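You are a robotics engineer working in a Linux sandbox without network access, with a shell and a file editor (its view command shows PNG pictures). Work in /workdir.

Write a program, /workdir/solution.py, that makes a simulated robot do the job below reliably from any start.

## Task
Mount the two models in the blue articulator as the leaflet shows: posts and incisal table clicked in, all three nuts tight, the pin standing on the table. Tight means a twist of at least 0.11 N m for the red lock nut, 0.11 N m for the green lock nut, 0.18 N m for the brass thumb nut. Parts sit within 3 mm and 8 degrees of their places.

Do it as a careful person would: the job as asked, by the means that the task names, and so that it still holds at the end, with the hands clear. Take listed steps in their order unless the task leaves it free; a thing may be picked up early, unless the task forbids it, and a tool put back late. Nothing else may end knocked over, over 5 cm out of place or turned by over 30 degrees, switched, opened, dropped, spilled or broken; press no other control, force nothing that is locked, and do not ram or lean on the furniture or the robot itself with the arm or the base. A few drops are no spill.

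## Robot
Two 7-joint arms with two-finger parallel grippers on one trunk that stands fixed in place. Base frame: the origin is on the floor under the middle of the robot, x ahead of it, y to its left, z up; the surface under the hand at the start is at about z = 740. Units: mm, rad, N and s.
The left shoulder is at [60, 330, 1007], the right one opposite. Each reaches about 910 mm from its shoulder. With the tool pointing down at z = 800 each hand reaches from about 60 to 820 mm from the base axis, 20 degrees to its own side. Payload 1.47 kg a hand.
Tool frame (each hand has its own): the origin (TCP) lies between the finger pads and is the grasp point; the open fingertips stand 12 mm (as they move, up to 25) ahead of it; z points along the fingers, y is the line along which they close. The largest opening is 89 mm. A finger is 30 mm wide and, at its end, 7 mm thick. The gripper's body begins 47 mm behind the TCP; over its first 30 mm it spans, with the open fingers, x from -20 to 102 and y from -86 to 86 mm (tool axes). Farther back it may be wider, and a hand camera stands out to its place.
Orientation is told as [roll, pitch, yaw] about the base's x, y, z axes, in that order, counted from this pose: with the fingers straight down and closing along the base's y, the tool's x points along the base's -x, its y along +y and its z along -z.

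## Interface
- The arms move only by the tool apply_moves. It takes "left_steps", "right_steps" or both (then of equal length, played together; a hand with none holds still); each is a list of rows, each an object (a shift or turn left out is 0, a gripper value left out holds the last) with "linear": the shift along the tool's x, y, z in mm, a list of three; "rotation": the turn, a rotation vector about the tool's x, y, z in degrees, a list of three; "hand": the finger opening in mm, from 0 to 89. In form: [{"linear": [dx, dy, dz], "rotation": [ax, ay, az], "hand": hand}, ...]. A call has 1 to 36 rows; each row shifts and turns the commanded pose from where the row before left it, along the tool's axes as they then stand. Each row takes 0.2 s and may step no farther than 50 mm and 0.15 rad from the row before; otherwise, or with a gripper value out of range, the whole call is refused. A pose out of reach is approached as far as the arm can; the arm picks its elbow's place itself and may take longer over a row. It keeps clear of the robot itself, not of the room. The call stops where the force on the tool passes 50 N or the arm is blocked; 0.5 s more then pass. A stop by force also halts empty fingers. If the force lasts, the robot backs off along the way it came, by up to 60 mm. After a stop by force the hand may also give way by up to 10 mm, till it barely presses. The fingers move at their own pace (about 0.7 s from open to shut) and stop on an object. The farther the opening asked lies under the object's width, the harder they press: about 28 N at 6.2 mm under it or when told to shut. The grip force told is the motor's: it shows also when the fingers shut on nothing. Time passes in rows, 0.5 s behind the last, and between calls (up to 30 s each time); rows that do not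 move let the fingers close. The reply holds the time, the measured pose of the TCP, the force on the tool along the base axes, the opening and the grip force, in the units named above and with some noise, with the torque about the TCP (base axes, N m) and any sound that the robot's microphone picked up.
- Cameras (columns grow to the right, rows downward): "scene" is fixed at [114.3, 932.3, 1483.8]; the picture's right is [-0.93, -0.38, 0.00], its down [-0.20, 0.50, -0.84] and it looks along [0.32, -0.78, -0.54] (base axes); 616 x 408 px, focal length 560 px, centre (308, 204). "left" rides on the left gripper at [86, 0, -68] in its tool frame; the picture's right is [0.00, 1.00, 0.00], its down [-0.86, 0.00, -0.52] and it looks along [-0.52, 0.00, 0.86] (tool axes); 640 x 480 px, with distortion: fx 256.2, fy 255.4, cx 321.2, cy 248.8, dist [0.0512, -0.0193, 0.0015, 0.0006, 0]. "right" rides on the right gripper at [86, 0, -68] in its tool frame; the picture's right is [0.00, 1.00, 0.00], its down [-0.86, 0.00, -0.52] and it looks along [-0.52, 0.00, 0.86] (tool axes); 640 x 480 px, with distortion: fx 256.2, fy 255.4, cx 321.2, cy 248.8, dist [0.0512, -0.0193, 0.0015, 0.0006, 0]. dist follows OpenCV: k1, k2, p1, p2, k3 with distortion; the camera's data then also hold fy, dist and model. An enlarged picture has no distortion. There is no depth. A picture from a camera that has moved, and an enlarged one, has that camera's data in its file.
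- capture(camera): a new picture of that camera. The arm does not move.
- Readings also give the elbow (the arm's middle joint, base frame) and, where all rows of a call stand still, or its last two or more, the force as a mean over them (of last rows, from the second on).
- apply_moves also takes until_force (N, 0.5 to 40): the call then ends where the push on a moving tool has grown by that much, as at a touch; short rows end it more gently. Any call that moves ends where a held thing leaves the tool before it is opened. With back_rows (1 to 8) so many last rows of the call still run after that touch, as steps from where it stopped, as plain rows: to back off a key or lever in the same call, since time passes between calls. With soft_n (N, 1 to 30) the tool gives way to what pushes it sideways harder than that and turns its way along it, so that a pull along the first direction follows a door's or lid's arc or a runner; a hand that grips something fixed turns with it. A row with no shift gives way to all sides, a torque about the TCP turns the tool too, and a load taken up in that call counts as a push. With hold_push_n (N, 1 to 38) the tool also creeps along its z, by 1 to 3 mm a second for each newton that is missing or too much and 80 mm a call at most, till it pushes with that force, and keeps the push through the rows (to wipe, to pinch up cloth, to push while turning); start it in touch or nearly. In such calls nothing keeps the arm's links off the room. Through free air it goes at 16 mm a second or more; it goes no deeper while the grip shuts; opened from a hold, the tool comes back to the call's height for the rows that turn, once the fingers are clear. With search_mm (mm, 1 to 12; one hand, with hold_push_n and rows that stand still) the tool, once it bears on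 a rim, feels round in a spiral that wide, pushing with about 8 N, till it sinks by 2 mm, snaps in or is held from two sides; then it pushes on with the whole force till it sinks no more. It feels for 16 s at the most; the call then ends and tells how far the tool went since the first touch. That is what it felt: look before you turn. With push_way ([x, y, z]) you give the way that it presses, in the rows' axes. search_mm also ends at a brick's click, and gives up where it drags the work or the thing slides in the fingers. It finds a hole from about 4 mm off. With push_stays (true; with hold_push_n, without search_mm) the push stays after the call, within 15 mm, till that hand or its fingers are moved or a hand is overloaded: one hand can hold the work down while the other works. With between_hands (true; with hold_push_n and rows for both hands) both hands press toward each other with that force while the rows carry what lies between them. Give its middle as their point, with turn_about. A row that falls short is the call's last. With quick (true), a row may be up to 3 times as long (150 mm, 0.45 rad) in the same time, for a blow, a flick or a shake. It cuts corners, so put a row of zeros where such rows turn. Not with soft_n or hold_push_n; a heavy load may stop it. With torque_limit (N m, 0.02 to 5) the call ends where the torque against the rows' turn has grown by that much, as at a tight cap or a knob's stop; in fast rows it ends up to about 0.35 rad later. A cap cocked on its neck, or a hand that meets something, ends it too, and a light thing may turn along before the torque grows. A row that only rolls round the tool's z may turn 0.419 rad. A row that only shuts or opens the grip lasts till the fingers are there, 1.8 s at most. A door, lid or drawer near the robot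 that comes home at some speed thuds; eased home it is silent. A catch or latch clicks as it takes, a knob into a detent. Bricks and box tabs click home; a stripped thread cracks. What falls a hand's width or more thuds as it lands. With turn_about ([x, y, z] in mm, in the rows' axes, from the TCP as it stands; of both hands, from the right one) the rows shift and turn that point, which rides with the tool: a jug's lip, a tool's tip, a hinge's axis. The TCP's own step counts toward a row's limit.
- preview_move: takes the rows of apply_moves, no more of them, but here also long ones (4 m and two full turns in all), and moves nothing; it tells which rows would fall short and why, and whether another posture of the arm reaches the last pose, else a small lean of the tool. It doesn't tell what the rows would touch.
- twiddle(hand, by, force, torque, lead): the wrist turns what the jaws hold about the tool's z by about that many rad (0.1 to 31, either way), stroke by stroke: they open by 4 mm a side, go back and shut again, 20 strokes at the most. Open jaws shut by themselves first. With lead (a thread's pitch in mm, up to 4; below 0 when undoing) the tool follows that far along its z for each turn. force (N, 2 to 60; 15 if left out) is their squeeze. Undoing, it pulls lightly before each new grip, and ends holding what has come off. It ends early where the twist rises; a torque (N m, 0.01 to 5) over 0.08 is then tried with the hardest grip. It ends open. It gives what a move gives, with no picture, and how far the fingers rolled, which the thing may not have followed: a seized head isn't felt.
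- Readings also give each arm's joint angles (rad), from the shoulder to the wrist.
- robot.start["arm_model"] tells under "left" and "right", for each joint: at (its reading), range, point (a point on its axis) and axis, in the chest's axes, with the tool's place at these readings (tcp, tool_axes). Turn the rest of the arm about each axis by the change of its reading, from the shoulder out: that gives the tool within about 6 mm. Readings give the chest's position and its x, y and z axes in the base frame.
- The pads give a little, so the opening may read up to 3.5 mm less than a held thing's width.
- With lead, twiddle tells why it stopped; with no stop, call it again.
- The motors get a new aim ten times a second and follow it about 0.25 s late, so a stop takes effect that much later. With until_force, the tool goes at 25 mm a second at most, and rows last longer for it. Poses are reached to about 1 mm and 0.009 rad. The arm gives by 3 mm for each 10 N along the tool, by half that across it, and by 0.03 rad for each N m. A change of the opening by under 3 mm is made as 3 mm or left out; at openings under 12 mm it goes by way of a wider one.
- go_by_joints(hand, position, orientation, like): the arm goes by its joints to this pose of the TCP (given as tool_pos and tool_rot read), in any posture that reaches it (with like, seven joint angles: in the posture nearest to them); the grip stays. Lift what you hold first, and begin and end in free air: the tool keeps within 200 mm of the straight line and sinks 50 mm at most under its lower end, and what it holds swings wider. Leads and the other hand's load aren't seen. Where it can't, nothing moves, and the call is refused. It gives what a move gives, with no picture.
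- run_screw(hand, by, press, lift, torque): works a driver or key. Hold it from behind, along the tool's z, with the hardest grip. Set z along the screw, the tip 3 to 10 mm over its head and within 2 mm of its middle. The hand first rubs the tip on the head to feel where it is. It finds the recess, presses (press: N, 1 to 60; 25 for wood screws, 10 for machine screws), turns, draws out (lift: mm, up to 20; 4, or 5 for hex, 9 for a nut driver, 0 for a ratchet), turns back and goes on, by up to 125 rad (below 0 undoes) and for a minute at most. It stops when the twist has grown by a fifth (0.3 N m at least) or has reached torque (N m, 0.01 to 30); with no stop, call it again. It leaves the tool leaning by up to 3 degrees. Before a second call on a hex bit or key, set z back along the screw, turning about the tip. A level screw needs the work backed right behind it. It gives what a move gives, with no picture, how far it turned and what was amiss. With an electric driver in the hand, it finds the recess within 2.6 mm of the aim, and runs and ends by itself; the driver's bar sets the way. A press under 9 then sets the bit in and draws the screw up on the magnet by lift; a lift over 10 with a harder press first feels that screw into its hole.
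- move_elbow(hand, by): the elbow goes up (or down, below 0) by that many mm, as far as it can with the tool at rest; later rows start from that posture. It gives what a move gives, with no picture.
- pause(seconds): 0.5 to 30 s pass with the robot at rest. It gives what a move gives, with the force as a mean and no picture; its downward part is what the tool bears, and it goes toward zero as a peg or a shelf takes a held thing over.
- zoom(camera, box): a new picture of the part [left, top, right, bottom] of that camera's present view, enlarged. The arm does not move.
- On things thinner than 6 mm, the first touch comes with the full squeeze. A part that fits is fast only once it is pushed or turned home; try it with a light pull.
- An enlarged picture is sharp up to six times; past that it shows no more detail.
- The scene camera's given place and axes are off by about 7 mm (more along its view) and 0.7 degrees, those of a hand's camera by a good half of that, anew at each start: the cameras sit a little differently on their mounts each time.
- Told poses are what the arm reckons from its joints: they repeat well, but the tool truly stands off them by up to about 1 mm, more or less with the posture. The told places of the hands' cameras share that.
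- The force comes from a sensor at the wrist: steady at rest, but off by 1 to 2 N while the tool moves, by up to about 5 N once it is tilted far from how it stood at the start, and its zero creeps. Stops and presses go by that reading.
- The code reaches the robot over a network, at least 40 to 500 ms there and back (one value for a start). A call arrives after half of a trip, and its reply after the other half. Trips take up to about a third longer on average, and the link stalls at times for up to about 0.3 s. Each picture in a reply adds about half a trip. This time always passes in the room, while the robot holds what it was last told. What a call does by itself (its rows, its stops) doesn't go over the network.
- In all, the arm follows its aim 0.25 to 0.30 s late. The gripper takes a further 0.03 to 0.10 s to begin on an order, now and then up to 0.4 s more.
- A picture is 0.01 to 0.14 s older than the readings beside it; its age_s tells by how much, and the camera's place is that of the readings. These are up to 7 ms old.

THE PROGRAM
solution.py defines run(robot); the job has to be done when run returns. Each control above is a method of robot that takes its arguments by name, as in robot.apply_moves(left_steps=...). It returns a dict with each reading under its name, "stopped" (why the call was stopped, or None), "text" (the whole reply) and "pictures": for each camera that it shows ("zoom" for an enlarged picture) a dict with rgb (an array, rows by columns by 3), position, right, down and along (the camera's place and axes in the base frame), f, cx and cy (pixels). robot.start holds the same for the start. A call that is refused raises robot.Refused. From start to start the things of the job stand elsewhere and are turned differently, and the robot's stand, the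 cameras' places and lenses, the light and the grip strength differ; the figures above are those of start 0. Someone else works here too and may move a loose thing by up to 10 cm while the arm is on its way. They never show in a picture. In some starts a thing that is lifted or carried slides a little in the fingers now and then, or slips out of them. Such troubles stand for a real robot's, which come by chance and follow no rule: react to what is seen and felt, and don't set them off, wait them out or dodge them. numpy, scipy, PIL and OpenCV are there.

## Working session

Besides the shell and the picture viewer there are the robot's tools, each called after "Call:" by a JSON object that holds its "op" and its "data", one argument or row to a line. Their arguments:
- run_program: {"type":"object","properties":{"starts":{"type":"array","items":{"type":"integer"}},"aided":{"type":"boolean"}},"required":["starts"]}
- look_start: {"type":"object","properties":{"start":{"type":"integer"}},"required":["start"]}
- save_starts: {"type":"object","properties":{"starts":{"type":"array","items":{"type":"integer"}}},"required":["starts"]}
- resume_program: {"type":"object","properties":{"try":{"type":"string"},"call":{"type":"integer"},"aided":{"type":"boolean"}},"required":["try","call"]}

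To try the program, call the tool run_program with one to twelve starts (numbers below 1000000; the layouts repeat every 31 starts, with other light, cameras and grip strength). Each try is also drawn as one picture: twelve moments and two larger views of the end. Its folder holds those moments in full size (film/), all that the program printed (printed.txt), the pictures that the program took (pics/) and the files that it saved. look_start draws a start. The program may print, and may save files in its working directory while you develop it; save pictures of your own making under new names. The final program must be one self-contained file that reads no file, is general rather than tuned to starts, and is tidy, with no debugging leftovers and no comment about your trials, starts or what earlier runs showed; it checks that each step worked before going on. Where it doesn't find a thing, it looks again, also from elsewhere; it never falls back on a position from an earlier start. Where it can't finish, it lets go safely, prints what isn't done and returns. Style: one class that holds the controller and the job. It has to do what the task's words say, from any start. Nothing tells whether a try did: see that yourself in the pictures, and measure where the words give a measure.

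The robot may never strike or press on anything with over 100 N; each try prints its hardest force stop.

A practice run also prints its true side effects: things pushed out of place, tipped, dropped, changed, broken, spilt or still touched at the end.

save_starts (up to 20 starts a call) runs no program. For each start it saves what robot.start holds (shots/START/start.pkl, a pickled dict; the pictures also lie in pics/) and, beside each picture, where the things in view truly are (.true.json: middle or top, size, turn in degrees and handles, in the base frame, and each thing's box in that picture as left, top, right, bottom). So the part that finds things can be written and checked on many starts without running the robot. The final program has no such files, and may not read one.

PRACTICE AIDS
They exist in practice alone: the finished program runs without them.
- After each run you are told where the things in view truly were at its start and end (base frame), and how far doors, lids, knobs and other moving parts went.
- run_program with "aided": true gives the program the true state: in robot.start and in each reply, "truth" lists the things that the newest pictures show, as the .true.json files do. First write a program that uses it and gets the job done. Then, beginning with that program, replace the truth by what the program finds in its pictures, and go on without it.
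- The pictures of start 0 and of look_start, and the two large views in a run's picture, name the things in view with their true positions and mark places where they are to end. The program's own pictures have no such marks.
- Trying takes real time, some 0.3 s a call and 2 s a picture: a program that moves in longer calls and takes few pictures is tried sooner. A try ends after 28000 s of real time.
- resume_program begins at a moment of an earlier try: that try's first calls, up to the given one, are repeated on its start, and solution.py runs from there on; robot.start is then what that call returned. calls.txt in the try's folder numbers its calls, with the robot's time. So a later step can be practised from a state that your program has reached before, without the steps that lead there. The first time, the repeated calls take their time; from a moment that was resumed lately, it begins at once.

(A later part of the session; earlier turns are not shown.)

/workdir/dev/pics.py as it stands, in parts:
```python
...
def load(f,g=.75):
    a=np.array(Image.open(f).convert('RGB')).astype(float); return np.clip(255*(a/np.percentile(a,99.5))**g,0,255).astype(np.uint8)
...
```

View /tmp/m.png

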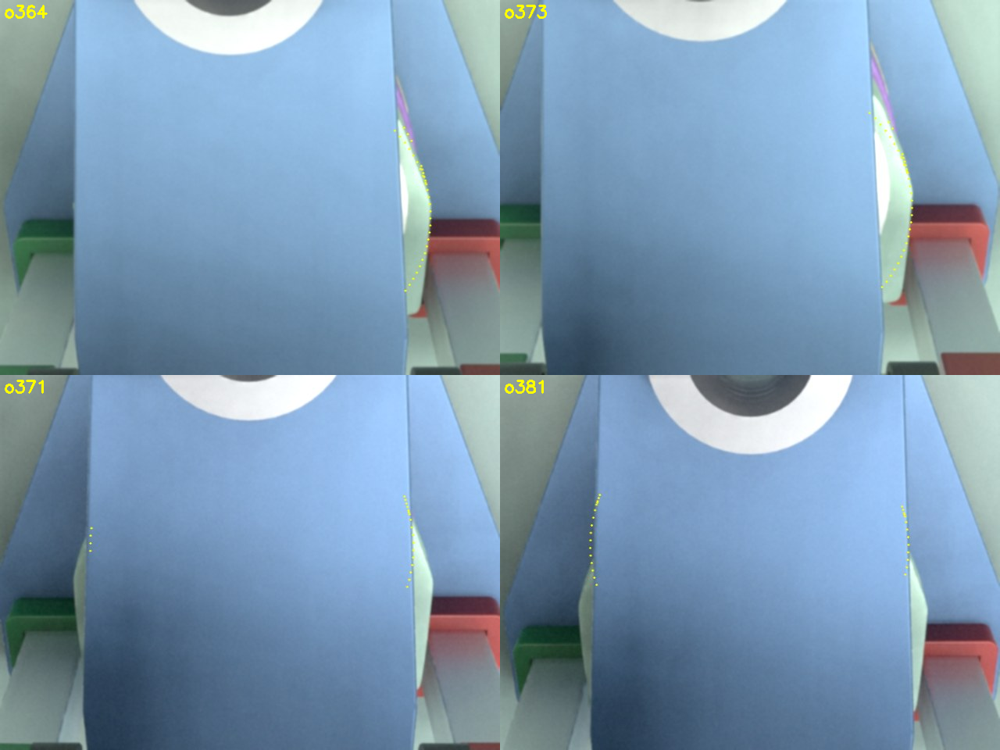

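```bash
cd /workdir; echo == 24; grep "==== green post" -A42 runs/041_start24/log.txt | cut -c1-210; grep -E "#(24[3-9]|25[0-3]|26[0-6]) " runs/041_start24/all.txt | cut -c1-250
```

```text
== 24
==== green post: call 230 t=498.6
PICK green post left lean 0 hand lean 0 turn 270 cost 13
  #232 measure green post 0.80 [701.  203.3 746.9] rpy[  0.1   0.  -96.4] d=[-0.1  0.8  0.5] err[ 0.  -1.   0.9] 1
  #238 held green post 0.58 change [-0.1 -1.  -0.2] rpy[-0.5  0.2  0.3] w=14.0 err[-0.6 -1.1  0.9] 0
  offset [ 0.1 -1.  40.1] rpy[-0.6  0.1  0.5] F[-0.3 -0.2 -0.4] bias 0.2
  #241 held green post 0.54 change [-0.1  0.8  2.7] rpy[-1.4 -0.  -1.7] w=14.0 err[ 1.3 -0.8  3.2] -1 tilt 1
  #242 measure frame 0.75 [543.7  -5.1 740.7] rpy[  0.1   0.  -99.2] d=[ 0.1 -0.2  0.7] err[-0.8 -1.1  1.2] -0
  approach -0.3,0.8 -0.4,-0.1 -0.3,-0.2
   #246 t=535.4 l  until_force=5 [585.6, -58.6, 817.6] F [0.4, -0.4, 1.3] w 14.0 | stopped in row 18 (left hand): TOUCH; 
  touch [ 1.  -0.1  4.6] 0.4
  offset [0.1 0.9 4.6] rpy[-0.1 -0.1 -0.3] F[ 0.4 -0.4  1.3] bias 0.1
   #247 t=538.4 l  hold_push_n=8.1 soft_n=1 [585.9, -58.8, 817.4] F [-0.4, 0.6, 7.1] w 14.0 | 
  offset [0.  0.8 4.4] rpy[-0.4  0.1 -0.3] F[-0.4  0.6  7.1] bias 0.1
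!! search green post
   #248 t=555.7 l  hold_push_n=10.1 search_mm=4 [583.5, -58.8, 816.8] F [-7.6, 3.8, 11.7] w 14.0 | the left tool went since the first touch: [-2.2, 0.1, -0.6]
   #249 t=558.8 l  hold_push_n=8.1 soft_n=1 [581.4, -57.3, 817.0] F [-0.4, -0.8, 5.6] w 14.0 | 
  offset [-0.1 -2.1  4.1] rpy[ 1.  -0.5 -1. ] F[-0.4 -0.8  5.6] bias 0.1
  #252 held green post 0.55 change [ 0.2 -0.6 -0.5] rpy[-0.2 -0.3 -0. ] w=14.0 err[ 0.5 -1.   2.1] -1 tilt 1
  #253 measure frame 0.76 [540.   -4.  740.6] rpy[  0.1   0.  -99.6] d=[-0.5 -3.8  0.6] err[-1.4 -0.9  1.1] 0
  approach 0.2,0.2 0.3,0.1 0.5,0.1 -0.1,-0.5 -0.2,-0.4 0.5,0.5 -0.1,-0.3
   #261 t=580.8 l  until_force=5 [580.6, -58.0, 832.9] F [-0.4, 0.0, 0.3] w 14.0 | stopped in row 6 (left hand): TOUCH; 
  touch [-0.3 -0.2 19.4] 0.5
  offset [ 0.6 -0.3 19.4] rpy[-0.1 -0.3  0.3] F[-0.4  0.   0.3] bias -0.1
   #262 t=583.8 l  hold_push_n=7.9 soft_n=1 [581.4, -58.6, 832.6] F [0.2, -0.3, 6.3] w 14.0 | 
  offset [ 0.6 -0.3 19.1] rpy[-0.8  0.   0.5] F[ 0.2 -0.3  6.3] bias -0.1
!! search green post
   #263 t=588.9 l  hold_push_n=9.9 search_mm=4 [582.0, -59.4, 816.7] F [0.3, 0.5, 1.8] w 14.0 | the left tool went since the first touch: [0.5, -0.7, -15.9] / stopped in row 10 (left hand): it sank and bears ag
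   #264 t=591.9 l  hold_push_n=7.9 soft_n=1 [582.0, -59.4, 816.5] F [-0.1, 0.0, 6.8] w 14.0 | 
  offset [-0.4  0.   3.1] rpy[-1.2  1.4 -0.5] F[-0.1  0.   6.8] bias -0.1
  approach 0.3,0.3 0.9,0.5 -0.5,0.2 0.4,-0.5 -0.2,0.0
   #276 t=617.4 l  until_force=5 [581.7, -57.4, 852.1] F [-0.6, 0.3, 1.4] w 7.0 | stopped in row 14 (left hand): TOUCH; 
  touch [0.1 0.3 1.5] 0.4
  top felt green post [ 0.1 -0.3 -1.5] rpy[-0.3 -0.2 -0. ]
   #277 t=620.4 l  hold_push_n=12.3 soft_n=2 [582.8, -58.8, 851.7] F [-1.7, 1.5, 13.1] w 7.0 | 
   #278 t=623.5 l  hold_push_n=22.3 soft_n=2 [581.9, -58.8, 850.5] F [-2.2, 1.9, 22.5] w 7.0 | heard: snap
   #279 t=626.5 l  hold_push_n=1.3 soft_n=2 [579.4, -56.0, 851.3] F [-1.0, -1.8, 1.0] w 7.4 | 
  #283 measure frame 0.75 [540.1  -3.7 740. ] rpy[  0.   -0.1 -99.5] d=[-0.3  0.1 -0. ] err[-1.3 -0.6  0.5] 0
  #284 measure frame 0.75 [540.2  -3.7 740. ] rpy[  0.1  -0.1 -99.5] d=[ 0.  0. -0.] err[-1.3 -0.6  0.5] 0
  #285 measure green post 0.79 [582.4 -57.5 745. ] rpy[  0.1   0.1 -99.6] d=[0.1 0.5 1. ] err[-0.7 -1.1  1. ] 0
==== red post: call 285 t=632.6
PICK red post left lean 0 hand lean 0 turn 270 cost 14
  #287 measure red post 0.82 [694.9 152.  746.6] rpy[  0.1  -0.  -96.3] d=[-0.4  0.5  0.2] err[-0.1 -0.3  0.6] -0
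  #293 held red post 0.55 change [ 0.3 -1.4 -0.1] rpy[-0.9 -0.3  0.4] w=14.0 err[-0.4 -1.5  0.7] 0
   #243 t=526.2 l  [584.3, -57.7, 869.9] F [-0.3, 0.1, -0.2] w 14.0 |  M [-0.01, -0.06, 0.0] [ 0.3  0.7  0.4  1.3 -0.3  1.1  0.7]
   #244 t=529.2 l  until_force=7 [584.2, -58.6, 840.4] F [-0.2, -0.2, -0.3] w 14.0 |  M [0.02, -0.04, 0.0] [ 0.3  0.8  0.4  1.4 -0.4  1.   0.7]
   #245 t=530.9 l  until_force=7 [584.3, -58.7, 838.9] F [-0.1, 0.2, 0.1] w 14.0 |  M [-0.04, -0.01, 0.01] [ 0.3  0.8  0.4  1.4 -0.4  1.   0.7]
   #246 t=535.4 l  until_force=5 [585.6, -58.6, 817.6] F [0.4, -0.4, 1.3] w 14.0 | stopped in row 18 (left hand): TOUCH;  M [0.01, -0.02, -0.01] [ 0.3  0.8  0.4  1.4 -0.4  1.   0.7]
   #247 t=538.4 l  hold_push_n=8.1 soft_n=1 [585.9, -58.8, 817.4] F [-0.4, 0.6, 7.1] w 14.0 |  M [0.06, 0.02, 0.0] [ 0.3  0.8  0.4  1.4 -0.4  1.   0.7]
   #248 t=555.7 l  hold_push_n=10.1 search_mm=4 [583.5, -58.8, 816.8] F [-7.6, 3.8, 11.7] w 14.0 | the left tool went since the first touch: [-2.2, 0.1, -0.6] M [0.24, 0.42, -0.05] [ 0.4  0.8  0.4  1.3 -0.4  1.   0.7]
   #249 t=558.8 l  hold_push_n=8.1 soft_n=1 [581.4, -57.3, 817.0] F [-0.4, -0.8, 5.6] w 14.0 |  M [0.08, 0.21, -0.16] [ 0.3  0.8  0.4  1.4 -0.4  1.   0.7]
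   #250 t=560.6 l  [581.2, -55.5, 842.0] F [0.1, 0.0, 0.1] w 14.0 |  M [0.01, 0.03, 0.0] [ 0.3  0.7  0.4  1.4 -0.3  1.   0.7]
   #251 t=562.3 l  [583.7, -58.6, 868.6] F [-0.2, -0.1, -0.1] w 14.0 |  M [0.02, -0.03, -0.01] [ 0.4  0.7  0.4  1.3 -0.3  1.1  0.7]
   #260 t=578.6 l  until_force=7 [580.8, -58.1, 835.5] F [-0.3, 0.0, -0.1] w 14.0 |  M [0.0, -0.03, 0.01] [ 0.4  0.8  0.4  1.4 -0.3  1.   0.7]
   #261 t=580.8 l  until_force=5 [580.6, -58.0, 832.9] F [-0.4, 0.0, 0.3] w 14.0 | stopped in row 6 (left hand): TOUCH;  M [0.0, -0.02, 0.0] [ 0.4  0.8  0.4  1.4 -0.3  1.   0.7]
   #262 t=583.8 l  hold_push_n=7.9 soft_n=1 [581.4, -58.6, 832.6] F [0.2, -0.3, 6.3] w 14.0 |  M [0.0, -0.04, 0.0] [ 0.4  0.8  0.4  1.4 -0.3  1.   0.7]
   #263 t=588.9 l  hold_push_n=9.9 search_mm=4 [582.0, -59.4, 816.7] F [0.3, 0.5, 1.8] w 14.0 | the left tool went since the first touch: [0.5, -0.7, -15.9] / stopped in row 10 (left hand): it sank and bears again, or is held from two sides; the comm
   #264 t=591.9 l  hold_push_n=7.9 soft_n=1 [582.0, -59.4, 816.5] F [-0.1, 0.0, 6.8] w 14.0 |  M [0.02, -0.08, -0.02] [ 0.4  0.8  0.4  1.3 -0.4  1.   0.7]
   #265 t=594.2 l  [582.0, -59.4, 816.7] F [-0.2, 0.0, 0.5] w 21.8 |  M [0.0, -0.02, -0.01] [ 0.4  0.8  0.4  1.3 -0.3  1.   0.7]
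   #266 t=596.3 l  [580.6, -58.3, 846.6] F [-0.7, 0.1, 0.4] w 21.8 |  M [-0.01, -0.1, -0.01] [ 0.4  0.8  0.4  1.3 -0.3  1.1  0.7]
```

```bash
cd /workdir; echo == 57; grep "==== green post" -A70 runs/041_start57/log.txt | grep -v "approach\|hold_push" | cut -c1-190 | head -62
```

```text
== 57
==== green post: call 263 t=459.2
!! aside green post
PICK green post left lean 0 hand lean 0 turn 180 cost 4
  #265 measure green post 0.15 [655.9 125.6 746.1] rpy[ 1.4  0.4 70. ] d=[ 1.5  3.2 -0.3] err[-45.8 -92.4   0.1] -179
  #266 measure green post 0.19 [671.4 123.1 746.5] rpy[-1.  -1.  51.3] d=[  4.9 -12.2   0.1] err[-32.2 -94.    0.4] 162
!! survey ['rack']
  #269 measure rack 0.94 [677.1 171.6 739.9] rpy[ 0.   0.1 68.6] d=[-2.6 -0.  -0.1]
==== hunt green post: call 269 t=466.1
  #289 any way 5 shots 0.64 [696.6 219.9 746.2] rpy[   0.    -0.1 -111.4] from [702. 222. 809.]
!! hunt green post True lean 0
  hunted [696.6 219.9 746.2] rpy[   0.    -0.1 -111.4]  err[-0.5 -0.1  0.2] -0 real 67
!! pick failed green post
==== green post: call 292 t=514.6
PICK green post left lean 8 hand lean 8 turn 270 cost 48
  #294 measure green post 0.82 [696.9 220.  746.6] rpy[   0.1   -0.1 -111.6] d=[-0.2  0.3  0.4] err[-0.2  0.   0.6] -1
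  #301 held green post 0.58 change [-0.1 -0.3  1.1] rpy[-1.1 -0.1 -0.1] w=14.0 err[ 1.4 -0.9  2.4] -0
  offset [-0.5 -0.2 41.9] rpy[-1.1  0.2 -0.4] F[0.5 0.  0. ] bias 0.1
  #303 held green post 0.50 change [-0.2 -0.1 -0.3] rpy[0.1 0.1 0. ] w=14.0 err[ 1.  -0.9  2.5] 0 tilt 1
  #304 measure frame 0.78 [618.5  -7.2 740.6] rpy[  0.1   0.  -87.4] d=[3.8 0.2 0.6] err[ 0.  -1.5  1.1] -0
   #308 t=566.5 l  until_force=5 [671.0, -50.9, 831.2] F [0.8, 0.5, 0.1] w 14.0 | stopped in row 9 (left hand): TOUCH; 
  touch [ 0.2 -0.1 16.7] 0.3
  offset [-0.2  0.3 16.7] rpy[0.1 0.3 0. ] F[0.8 0.5 0.1] bias -0.2
  offset [-0.6  0.1  2.8] rpy[0.1 0.3 0. ] F[0.9 1.1 6.5] bias -0.2
   #322 t=597.4 r  until_force=5 [670.8, -50.8, 852.3] F [-0.2, 0.0, 1.0] w 8.8 | stopped in row 17 (right hand): TOUCH; 
  touch [0.2 0.1 1.7] 0.4
  top felt green post [ 0.2 -0.1 -1.7] rpy[-0.3 -0.2  0.1]
  #329 measure frame 0.79 [618.4  -7.1 739.9] rpy[ -0.1  -0.1 -88. ] d=[-0.1 -0.1 -0.1] err[-0.1 -0.3  0.4] 0
  #330 measure frame 0.78 [618.3  -7.  739.9] rpy[ -0.1  -0.1 -88. ] d=[-0.1 -0.1 -0.1] err[-0.1 -0.3  0.4] 0
  #331 measure green post 0.69 [670.5 -51.5 744.7] rpy[  0.2  -0.1 -87.8] d=[0.2 0.6 0.7] err[ 0.4 -0.3  0.7] 0
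==== red post: call 331 t=610.0
PICK red post left lean 0 hand lean 0 turn 90 cost 18
  #334 measure red post 0.03 [672.5 172.2 746.4] rpy[ 0.1  0.3 66.5] d=[-1.1  4.5  0. ] err[ 5.9 91.6  0.4] -131
  #335 measure red post 0.05 [693.4 157.2 746.4] rpy[-0.1 -0.3 83.5] d=[ -7.4 -20.4  -0. ] err[26.3 75.3  0.4] -114
!! survey ['rack']
  #338 measure rack 0.91 [663.2  83.4 740.4] rpy[-0.1  0.  17.9] d=[-0.  -0.6  0.4]
!! pick failed red post
==== red post: call 338 t=621.1
PICK red post left lean 0 hand lean 0 turn 90 cost 17
  #340 measure red post 0.49 [665.3  77.7 746.5] rpy[-0.5 -0.1 17.7] d=[ 0.3 -6.1  0.1] err[ 0.2 -0.9  0.5] 180
  #346 held red post 0.41 change [ 0.7  0.1 -0.1] rpy[ 0.2 -0.6  0.1] w=14.0 err[ 0.6 -0.2  0.9] 180
  offset [ 0.9 -0.5 40.4] rpy[ 0.2 -0.7  0.1] F[ 0.7  0.2 -0.5] bias 0.2
!! held red post 0.48 10mm 5deg
  #349 held red post 0.48 change [-0.6  9.2 -2.2] rpy[5.4 0.2 0.2] w=14.0 err[ 4.1  0.4 -1.8] -180
  #350 measure frame 0.83 [618.1  -7.4 740.2] rpy[  0.2  -0.1 -87.8] d=[ 0.3 -0.2  0.2] err[-0.4 -0.6  0.6] 0
   #355 t=650.0 l  until_force=5 [665.0, 40.3, 833.2] F [0.6, 0.1, 1.0] w 14.0 | stopped in row 11 (left hand): TOUCH; 
  touch [ 0.3  0.1 14.5] 0.2
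  offset [ 0.1  0.3 14.5] rpy[-0.  -0.1  0.1] F[0.6 0.1 1. ] bias 0.0
  offset [ 0.5  1.  14.3] rpy[-0.1 -0.3  0.1] F[0.4 0.6 7.4] bias 0.0
!! search red post
  offset [ 0.1  0.5 -0.9] rpy[ 0.5  0.6 -0.1] F[ 0.7 -0.4  7.4] bias 0.0
   #368 t=677.9 l  until_force=5 [666.8, 40.0, 852.1] F [0.4, 0.2, 1.4] w 7.2 | stopped in row 16 (left hand): TOUCH; 
  touch [ 0.4 -0.5  1.5] 0.3
  top felt red post [-0.4 -0.5 -1.5] rpy[-0.2  0.   0.1]
  #378 measure frame 0.76 [618.1  -7.6 740.2] rpy[  0.3  -0.1 -88.2] d=[ 0.2 -0.1  0.2] err[-0.5 -0.7  0.7] -0
   #384 t=710.4 l  until_force=5 [666.2, 39.7, 851.1] F [0.1, -0.2, 0.8] w 8.0 | stopped in row 17 (left hand): TOUCH; 
  touch [-0.4 -0.3  0.5] 0.3
  top felt red post [ 0.4 -0.3 -0.5] rpy[-0.2 -0.1  0.1]
  #394 measure frame 0.77 [618.3  -7.4 740.3] rpy[  0.3  -0.1 -88.2] d=[-0.2  0.3  0.3] err[-0.2 -0.6  0.7] -0
```

```bash
cd /workdir; export OMP_NUM_THREADS=1; grep "measure rack" runs/041_start57/log.txt | cut -c1-120; python3 - <<'E'
import pickle,os
d='/workdir/runs/041_start57/shots'
print([ (n) for n in sorted(int(f[:-4]) for f in os.listdir(d)) if n<70 and pickle.load(open(f'{d}/{n}.pkl','rb'))['name'] is None])
for n in (294,301,303,304):
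    r=pickle.load(open(f'{d}/{n}.pkl','rb'))
    print(n,{k:(v['centre'],v['yaw'],v.get('tilt')) for k,v in r['truth'].items() if k in('post rack','green post','red post','incisal pin')})
E
grep -E "#(29[5-9]|30[0-3]) " runs/041_start57/all.txt | cut -c1-150
echo == 23; grep "==== brass nut" -A45 runs/041_start23/log.txt | grep -v "approach" | cut -c1-220 | head -50; echo == 25;  grep "==== upper model" -A25 runs/041_start25/log.txt | cut -c1-200 | head -30
```

```text
  #60 measure rack 0.92 [677.3 171.4 740.1] rpy[ 0.1  0.1 68.6] d=[-2.7 -0.2  0.1]
  #269 measure rack 0.94 [677.1 171.6 739.9] rpy[ 0.   0.1 68.6] d=[-2.6 -0.  -0.1]
  #338 measure rack 0.91 [663.2  83.4 740.4] rpy[-0.1  0.  17.9] d=[-0.  -0.6  0.4]
[5, 9, 12, 15, 45, 59, 65, 68]
294 {'incisal pin': ([661.0, 129.0, 789.0], -111.0, 2), 'red post': ([681.0, 171.0, 793.0], -111.0, 0), 'green post': ([700.0, 219.0, 793.0], -111.0, 0), 'post rack': ([678.0, 172.0, 752.0], -111.0, 0)}
301 {'incisal pin': ([661.0, 129.0, 789.0], -111.0, 2), 'red post': ([680.0, 171.0, 793.0], -111.0, 0), 'green post': ([699.0, 220.0, 833.0], -112.0, 0), 'post rack': ([678.0, 172.0, 752.0], -111.0, 0)}
303 {'incisal pin': ([619.0, 69.0, 789.0], -165.0, 3), 'red post': ([664.0, 82.0, 793.0], -162.0, 0), 'green post': ([674.0, -44.0, 842.0], -85.0, 1), 'post rack': ([664.0, 84.0, 752.0], -162.0, 0)}
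304 {'incisal pin': ([619.0, 69.0, 789.0], -165.0, 3), 'red post': ([664.0, 82.0, 793.0], -162.0, 0), 'green post': ([674.0, -44.0, 843.0], -85.0, 1), 'post rack': ([664.0, 84.0, 752.0], -162.0, 0)}
   #295 t=546.8 l  [696.9, 219.6, 893.4] F [0.8, 0.2, 0.5] w 25.2 |  M [0.0, 0.13, -0.01] [ 0.3  0.6 -0.2  1.5  0.1  0.9 -0.3]
   #296 t=548.1 l  [697.9, 219.8, 858.8] F [0.7, 0.0, 0.3] w 25.2 |  M [0.03, 0.1, -0.01] [ 0.3  0.6 -0.1  1.6  0.1  0.9 -0.3]
   #297 t=549.3 l  [697.6, 219.7, 858.5] F [0.7, 0.0, 0.5] w 25.2 |  M [0.02, 0.12, -0.01] [ 0.3  0.6 -0.1  1.6  0.1  0.9 -0.3]
   #298 t=551.7 l  until_force=6 [697.9, 220.1, 817.8] F [0.8, 0.0, 0.4] w 25.2 |  M [0.02, 0.12, -0.01] [ 0.3  0.7 -0.1  1.6  0.2  0.8 -0.3]
   #299 t=553.4 l  [697.9, 220.1, 817.9] F [0.9, 0.1, 0.7] w 14.0 |  M [-0.01, 0.13, -0.02] [ 0.3  0.7 -0.1  1.6  0.2  0.8 -0.3]
   #300 t=555.0 l  [698.0, 220.2, 858.7] F [0.5, 0.0, 0.0] w 14.0 |  M [0.02, 0.09, -0.01] [ 0.3  0.6 -0.1  1.6  0.1  0.9 -0.3]
   #302 t=558.5 l  [671.9, -45.1, 868.0] F [0.8, -0.1, -0.2] w 14.0 |  M [0.04, 0.13, 0.0] [ 0.7  0.9 -0.2  1.   0.1  1.1  0.6]
== 23
==== brass nut: call 514 t=1174.8
PICK brass nut right lean 0 hand lean 0 turn 165 cost 6
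  #517 measure brass nut 0.80 [ 585.6 -299.4  740.1] rpy[-0. -0.  0.] d=[-0.3 -0.5  0.1] err[-1.4 -0.4  0.1]
  #524 held brass nut 0.85 change [0.2 0.  0.1] rpy[-0.2 -0.1  0. ] w=27.4 err[-0.2 -0.2 -0.1]
  #525 measure frame 0.61 [ 635.6 -173.4  739.9] rpy[ -0.   -0.1 -98.6] d=[-0.1  0.2 -0.1] err[-0.8 -0.4  0.4] -1
  #526 measure white plate 0.70 [ 636.4 -175.2  808.9] rpy[ -0.   -0.2 -98.1] d=[ 1.4  0.3 -0. ] err[-0.6 -0.2 -0.1] -0
   #530 t=1200.1 r  until_force=5 [635.5, -175.4, 858.5] F [0.3, 0.3, 0.0] w 27.4 | stopped in row 14 (right hand): TOUCH; 
  touch [-0.1 -0.2  6.4] 0.1
  offset [-0.2 -0.1  6.4] rpy[ 0.1 -0.  -0. ] F[0.3 0.3 0. ] bias -0.6
   #531 t=1202.8 r  hold_push_n=2.4 soft_n=1 [635.4, -175.3, 858.5] F [0.6, -0.3, 3.4] w 27.4 | 
  offset [-0.2 -0.   6.4] rpy[ 0.1 -0.1 -0. ] F[ 0.6 -0.3  3.4] bias -0.6
   #536 t=1212.3 r  hold_push_n=2.4 soft_n=1 [635.8, -173.0, 858.0] F [0.8, -0.3, 4.1] w 27.7 | 
   #537 t=1274.1 r twiddle by=31 force=15 torque=0.08 lead=1.0 [634.6, -175.2, 854.3] F [1.3, 0.8, 0.0] w 41.8 | fingers rolled: 19.199 / strokes: 7
   #538 t=1333.9 r twiddle by=31 force=15 torque=0.08 lead=1.0 [635.4, -175.4, 853.1] F [1.0, 0.6, -0.1] w 42.1 | fingers rolled: 15.708 / strokes: 6
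   #539 t=1357.7 r twiddle by=31 force=15 torque=0.08 lead=1.0 [635.5, -174.8, 852.4] F [0.9, 0.6, 0.1] w 41.8 | fingers rolled: 2.321 / strokes: 3 / stopped: the twist at the wrist rose to the torque asked for
   #543 t=1364.7 r  hold_push_n=7.4 soft_n=2 [635.6, -174.4, 852.1] F [-0.1, 0.8, 6.4] w 28.1 | 
   #544 t=1369.1 r  hold_push_n=8 torque_limit=0.27 [635.5, -174.8, 850.4] F [1.5, 0.7, 0.0] w 27.4 | stopped in row 14 (right hand): the torque grew by the amount asked; the commanded pose is now the measured one
  #548 measure frame 0.66 [ 635.2 -173.2  740. ] rpy[  0.   -0.1 -98.6] d=[-0.1 -0.4  0. ] err[-1.2 -0.2  0.5] -1
  touch [-42.1  37.2  38.4] 0.1
  top felt brass nut [ 47.2  30.5 -38.4] rpy[ 0.  -0.1  0.1]
   #563 t=1409.7 r  hold_push_n=2.4 soft_n=1 [636.0, -173.6, 862.9] F [0.9, 0.6, 2.5] w 0.0 | 
   #564 t=1411.8 r twiddle by=31 force=15 torque=0.08 lead=1.0 [635.0, -173.4, 863.0] F [1.1, 0.9, 0.0] w 0.0 | fingers rolled: 0.0 / strokes: 0 / stopped: the jaws are shut, and hold nothing
   #568 t=1419.5 r  hold_push_n=7.4 soft_n=2 [635.6, -173.4, 863.0] F [-0.5, -0.1, 7.6] w 0.0 | 
   #573 t=1435.2 r  hold_push_n=7.4 soft_n=2 [635.0, -173.8, 856.7] F [-0.1, -0.1, 7.3] w 27.4 | 
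   #574 t=1438.0 r  hold_push_n=8 torque_limit=0.27 [635.9, -173.2, 856.4] F [1.6, 0.1, 0.5] w 27.4 | stopped in row 5 (right hand): the torque grew by the amount asked; the commanded pose is now the measured one
  #578 measure frame 0.79 [ 635.4 -173.4  740.1] rpy[ -0.    0.  -98.5] d=[0.2 0.2 0.1] err[-1.  -0.4  0.6] -1
  touch [-40.9  35.2  36.1] 0.2
  top felt brass nut [ 45.7  28.7 -36.1] rpy[ 0.  -0.2  0. ]
== 25
==== upper model: call 181 t=371.9
!! aside upper model
PICK upper model left lean 40 hand lean 40 turn 0 cost 51
  #184 measure upper model 0.73 [861.3 155.8 739.9] rpy[  -0.    -0.1 -160.9] d=[-0.4 -2.1 -0.1] err[-0.  -0.3 -0.1] -1
!! pick failed upper model
==== upper model: call 190 t=396.8
!! aside upper model
PICK upper model left lean 40 hand lean 40 turn 0 cost 80
  #192 measure upper model 0.07 [859.5 151.9 740. ] rpy[   0.    -0.  -160.7] d=[ 2.9  3.1 -0. ] err[-57.8 -21.2  -0. ] 0
  #193 measure upper model 0.06 [852.6 172.  740. ] rpy[   0.     0.  -154.1] d=[  2.9 -18.2  -0. ] err[-64.8  -1.1  -0. ] 7
!! survey ['upper model']
  #196 measure upper model 0.64 [918.3 169.8 740.8] rpy[   0.3    0.3 -161.7] d=[ 5.8 -0.9  0.8] err[ 0.9 -3.2  0.8] -1
!! pick failed upper model
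==== upper model: call 196 t=402.5
!! aside upper model
```

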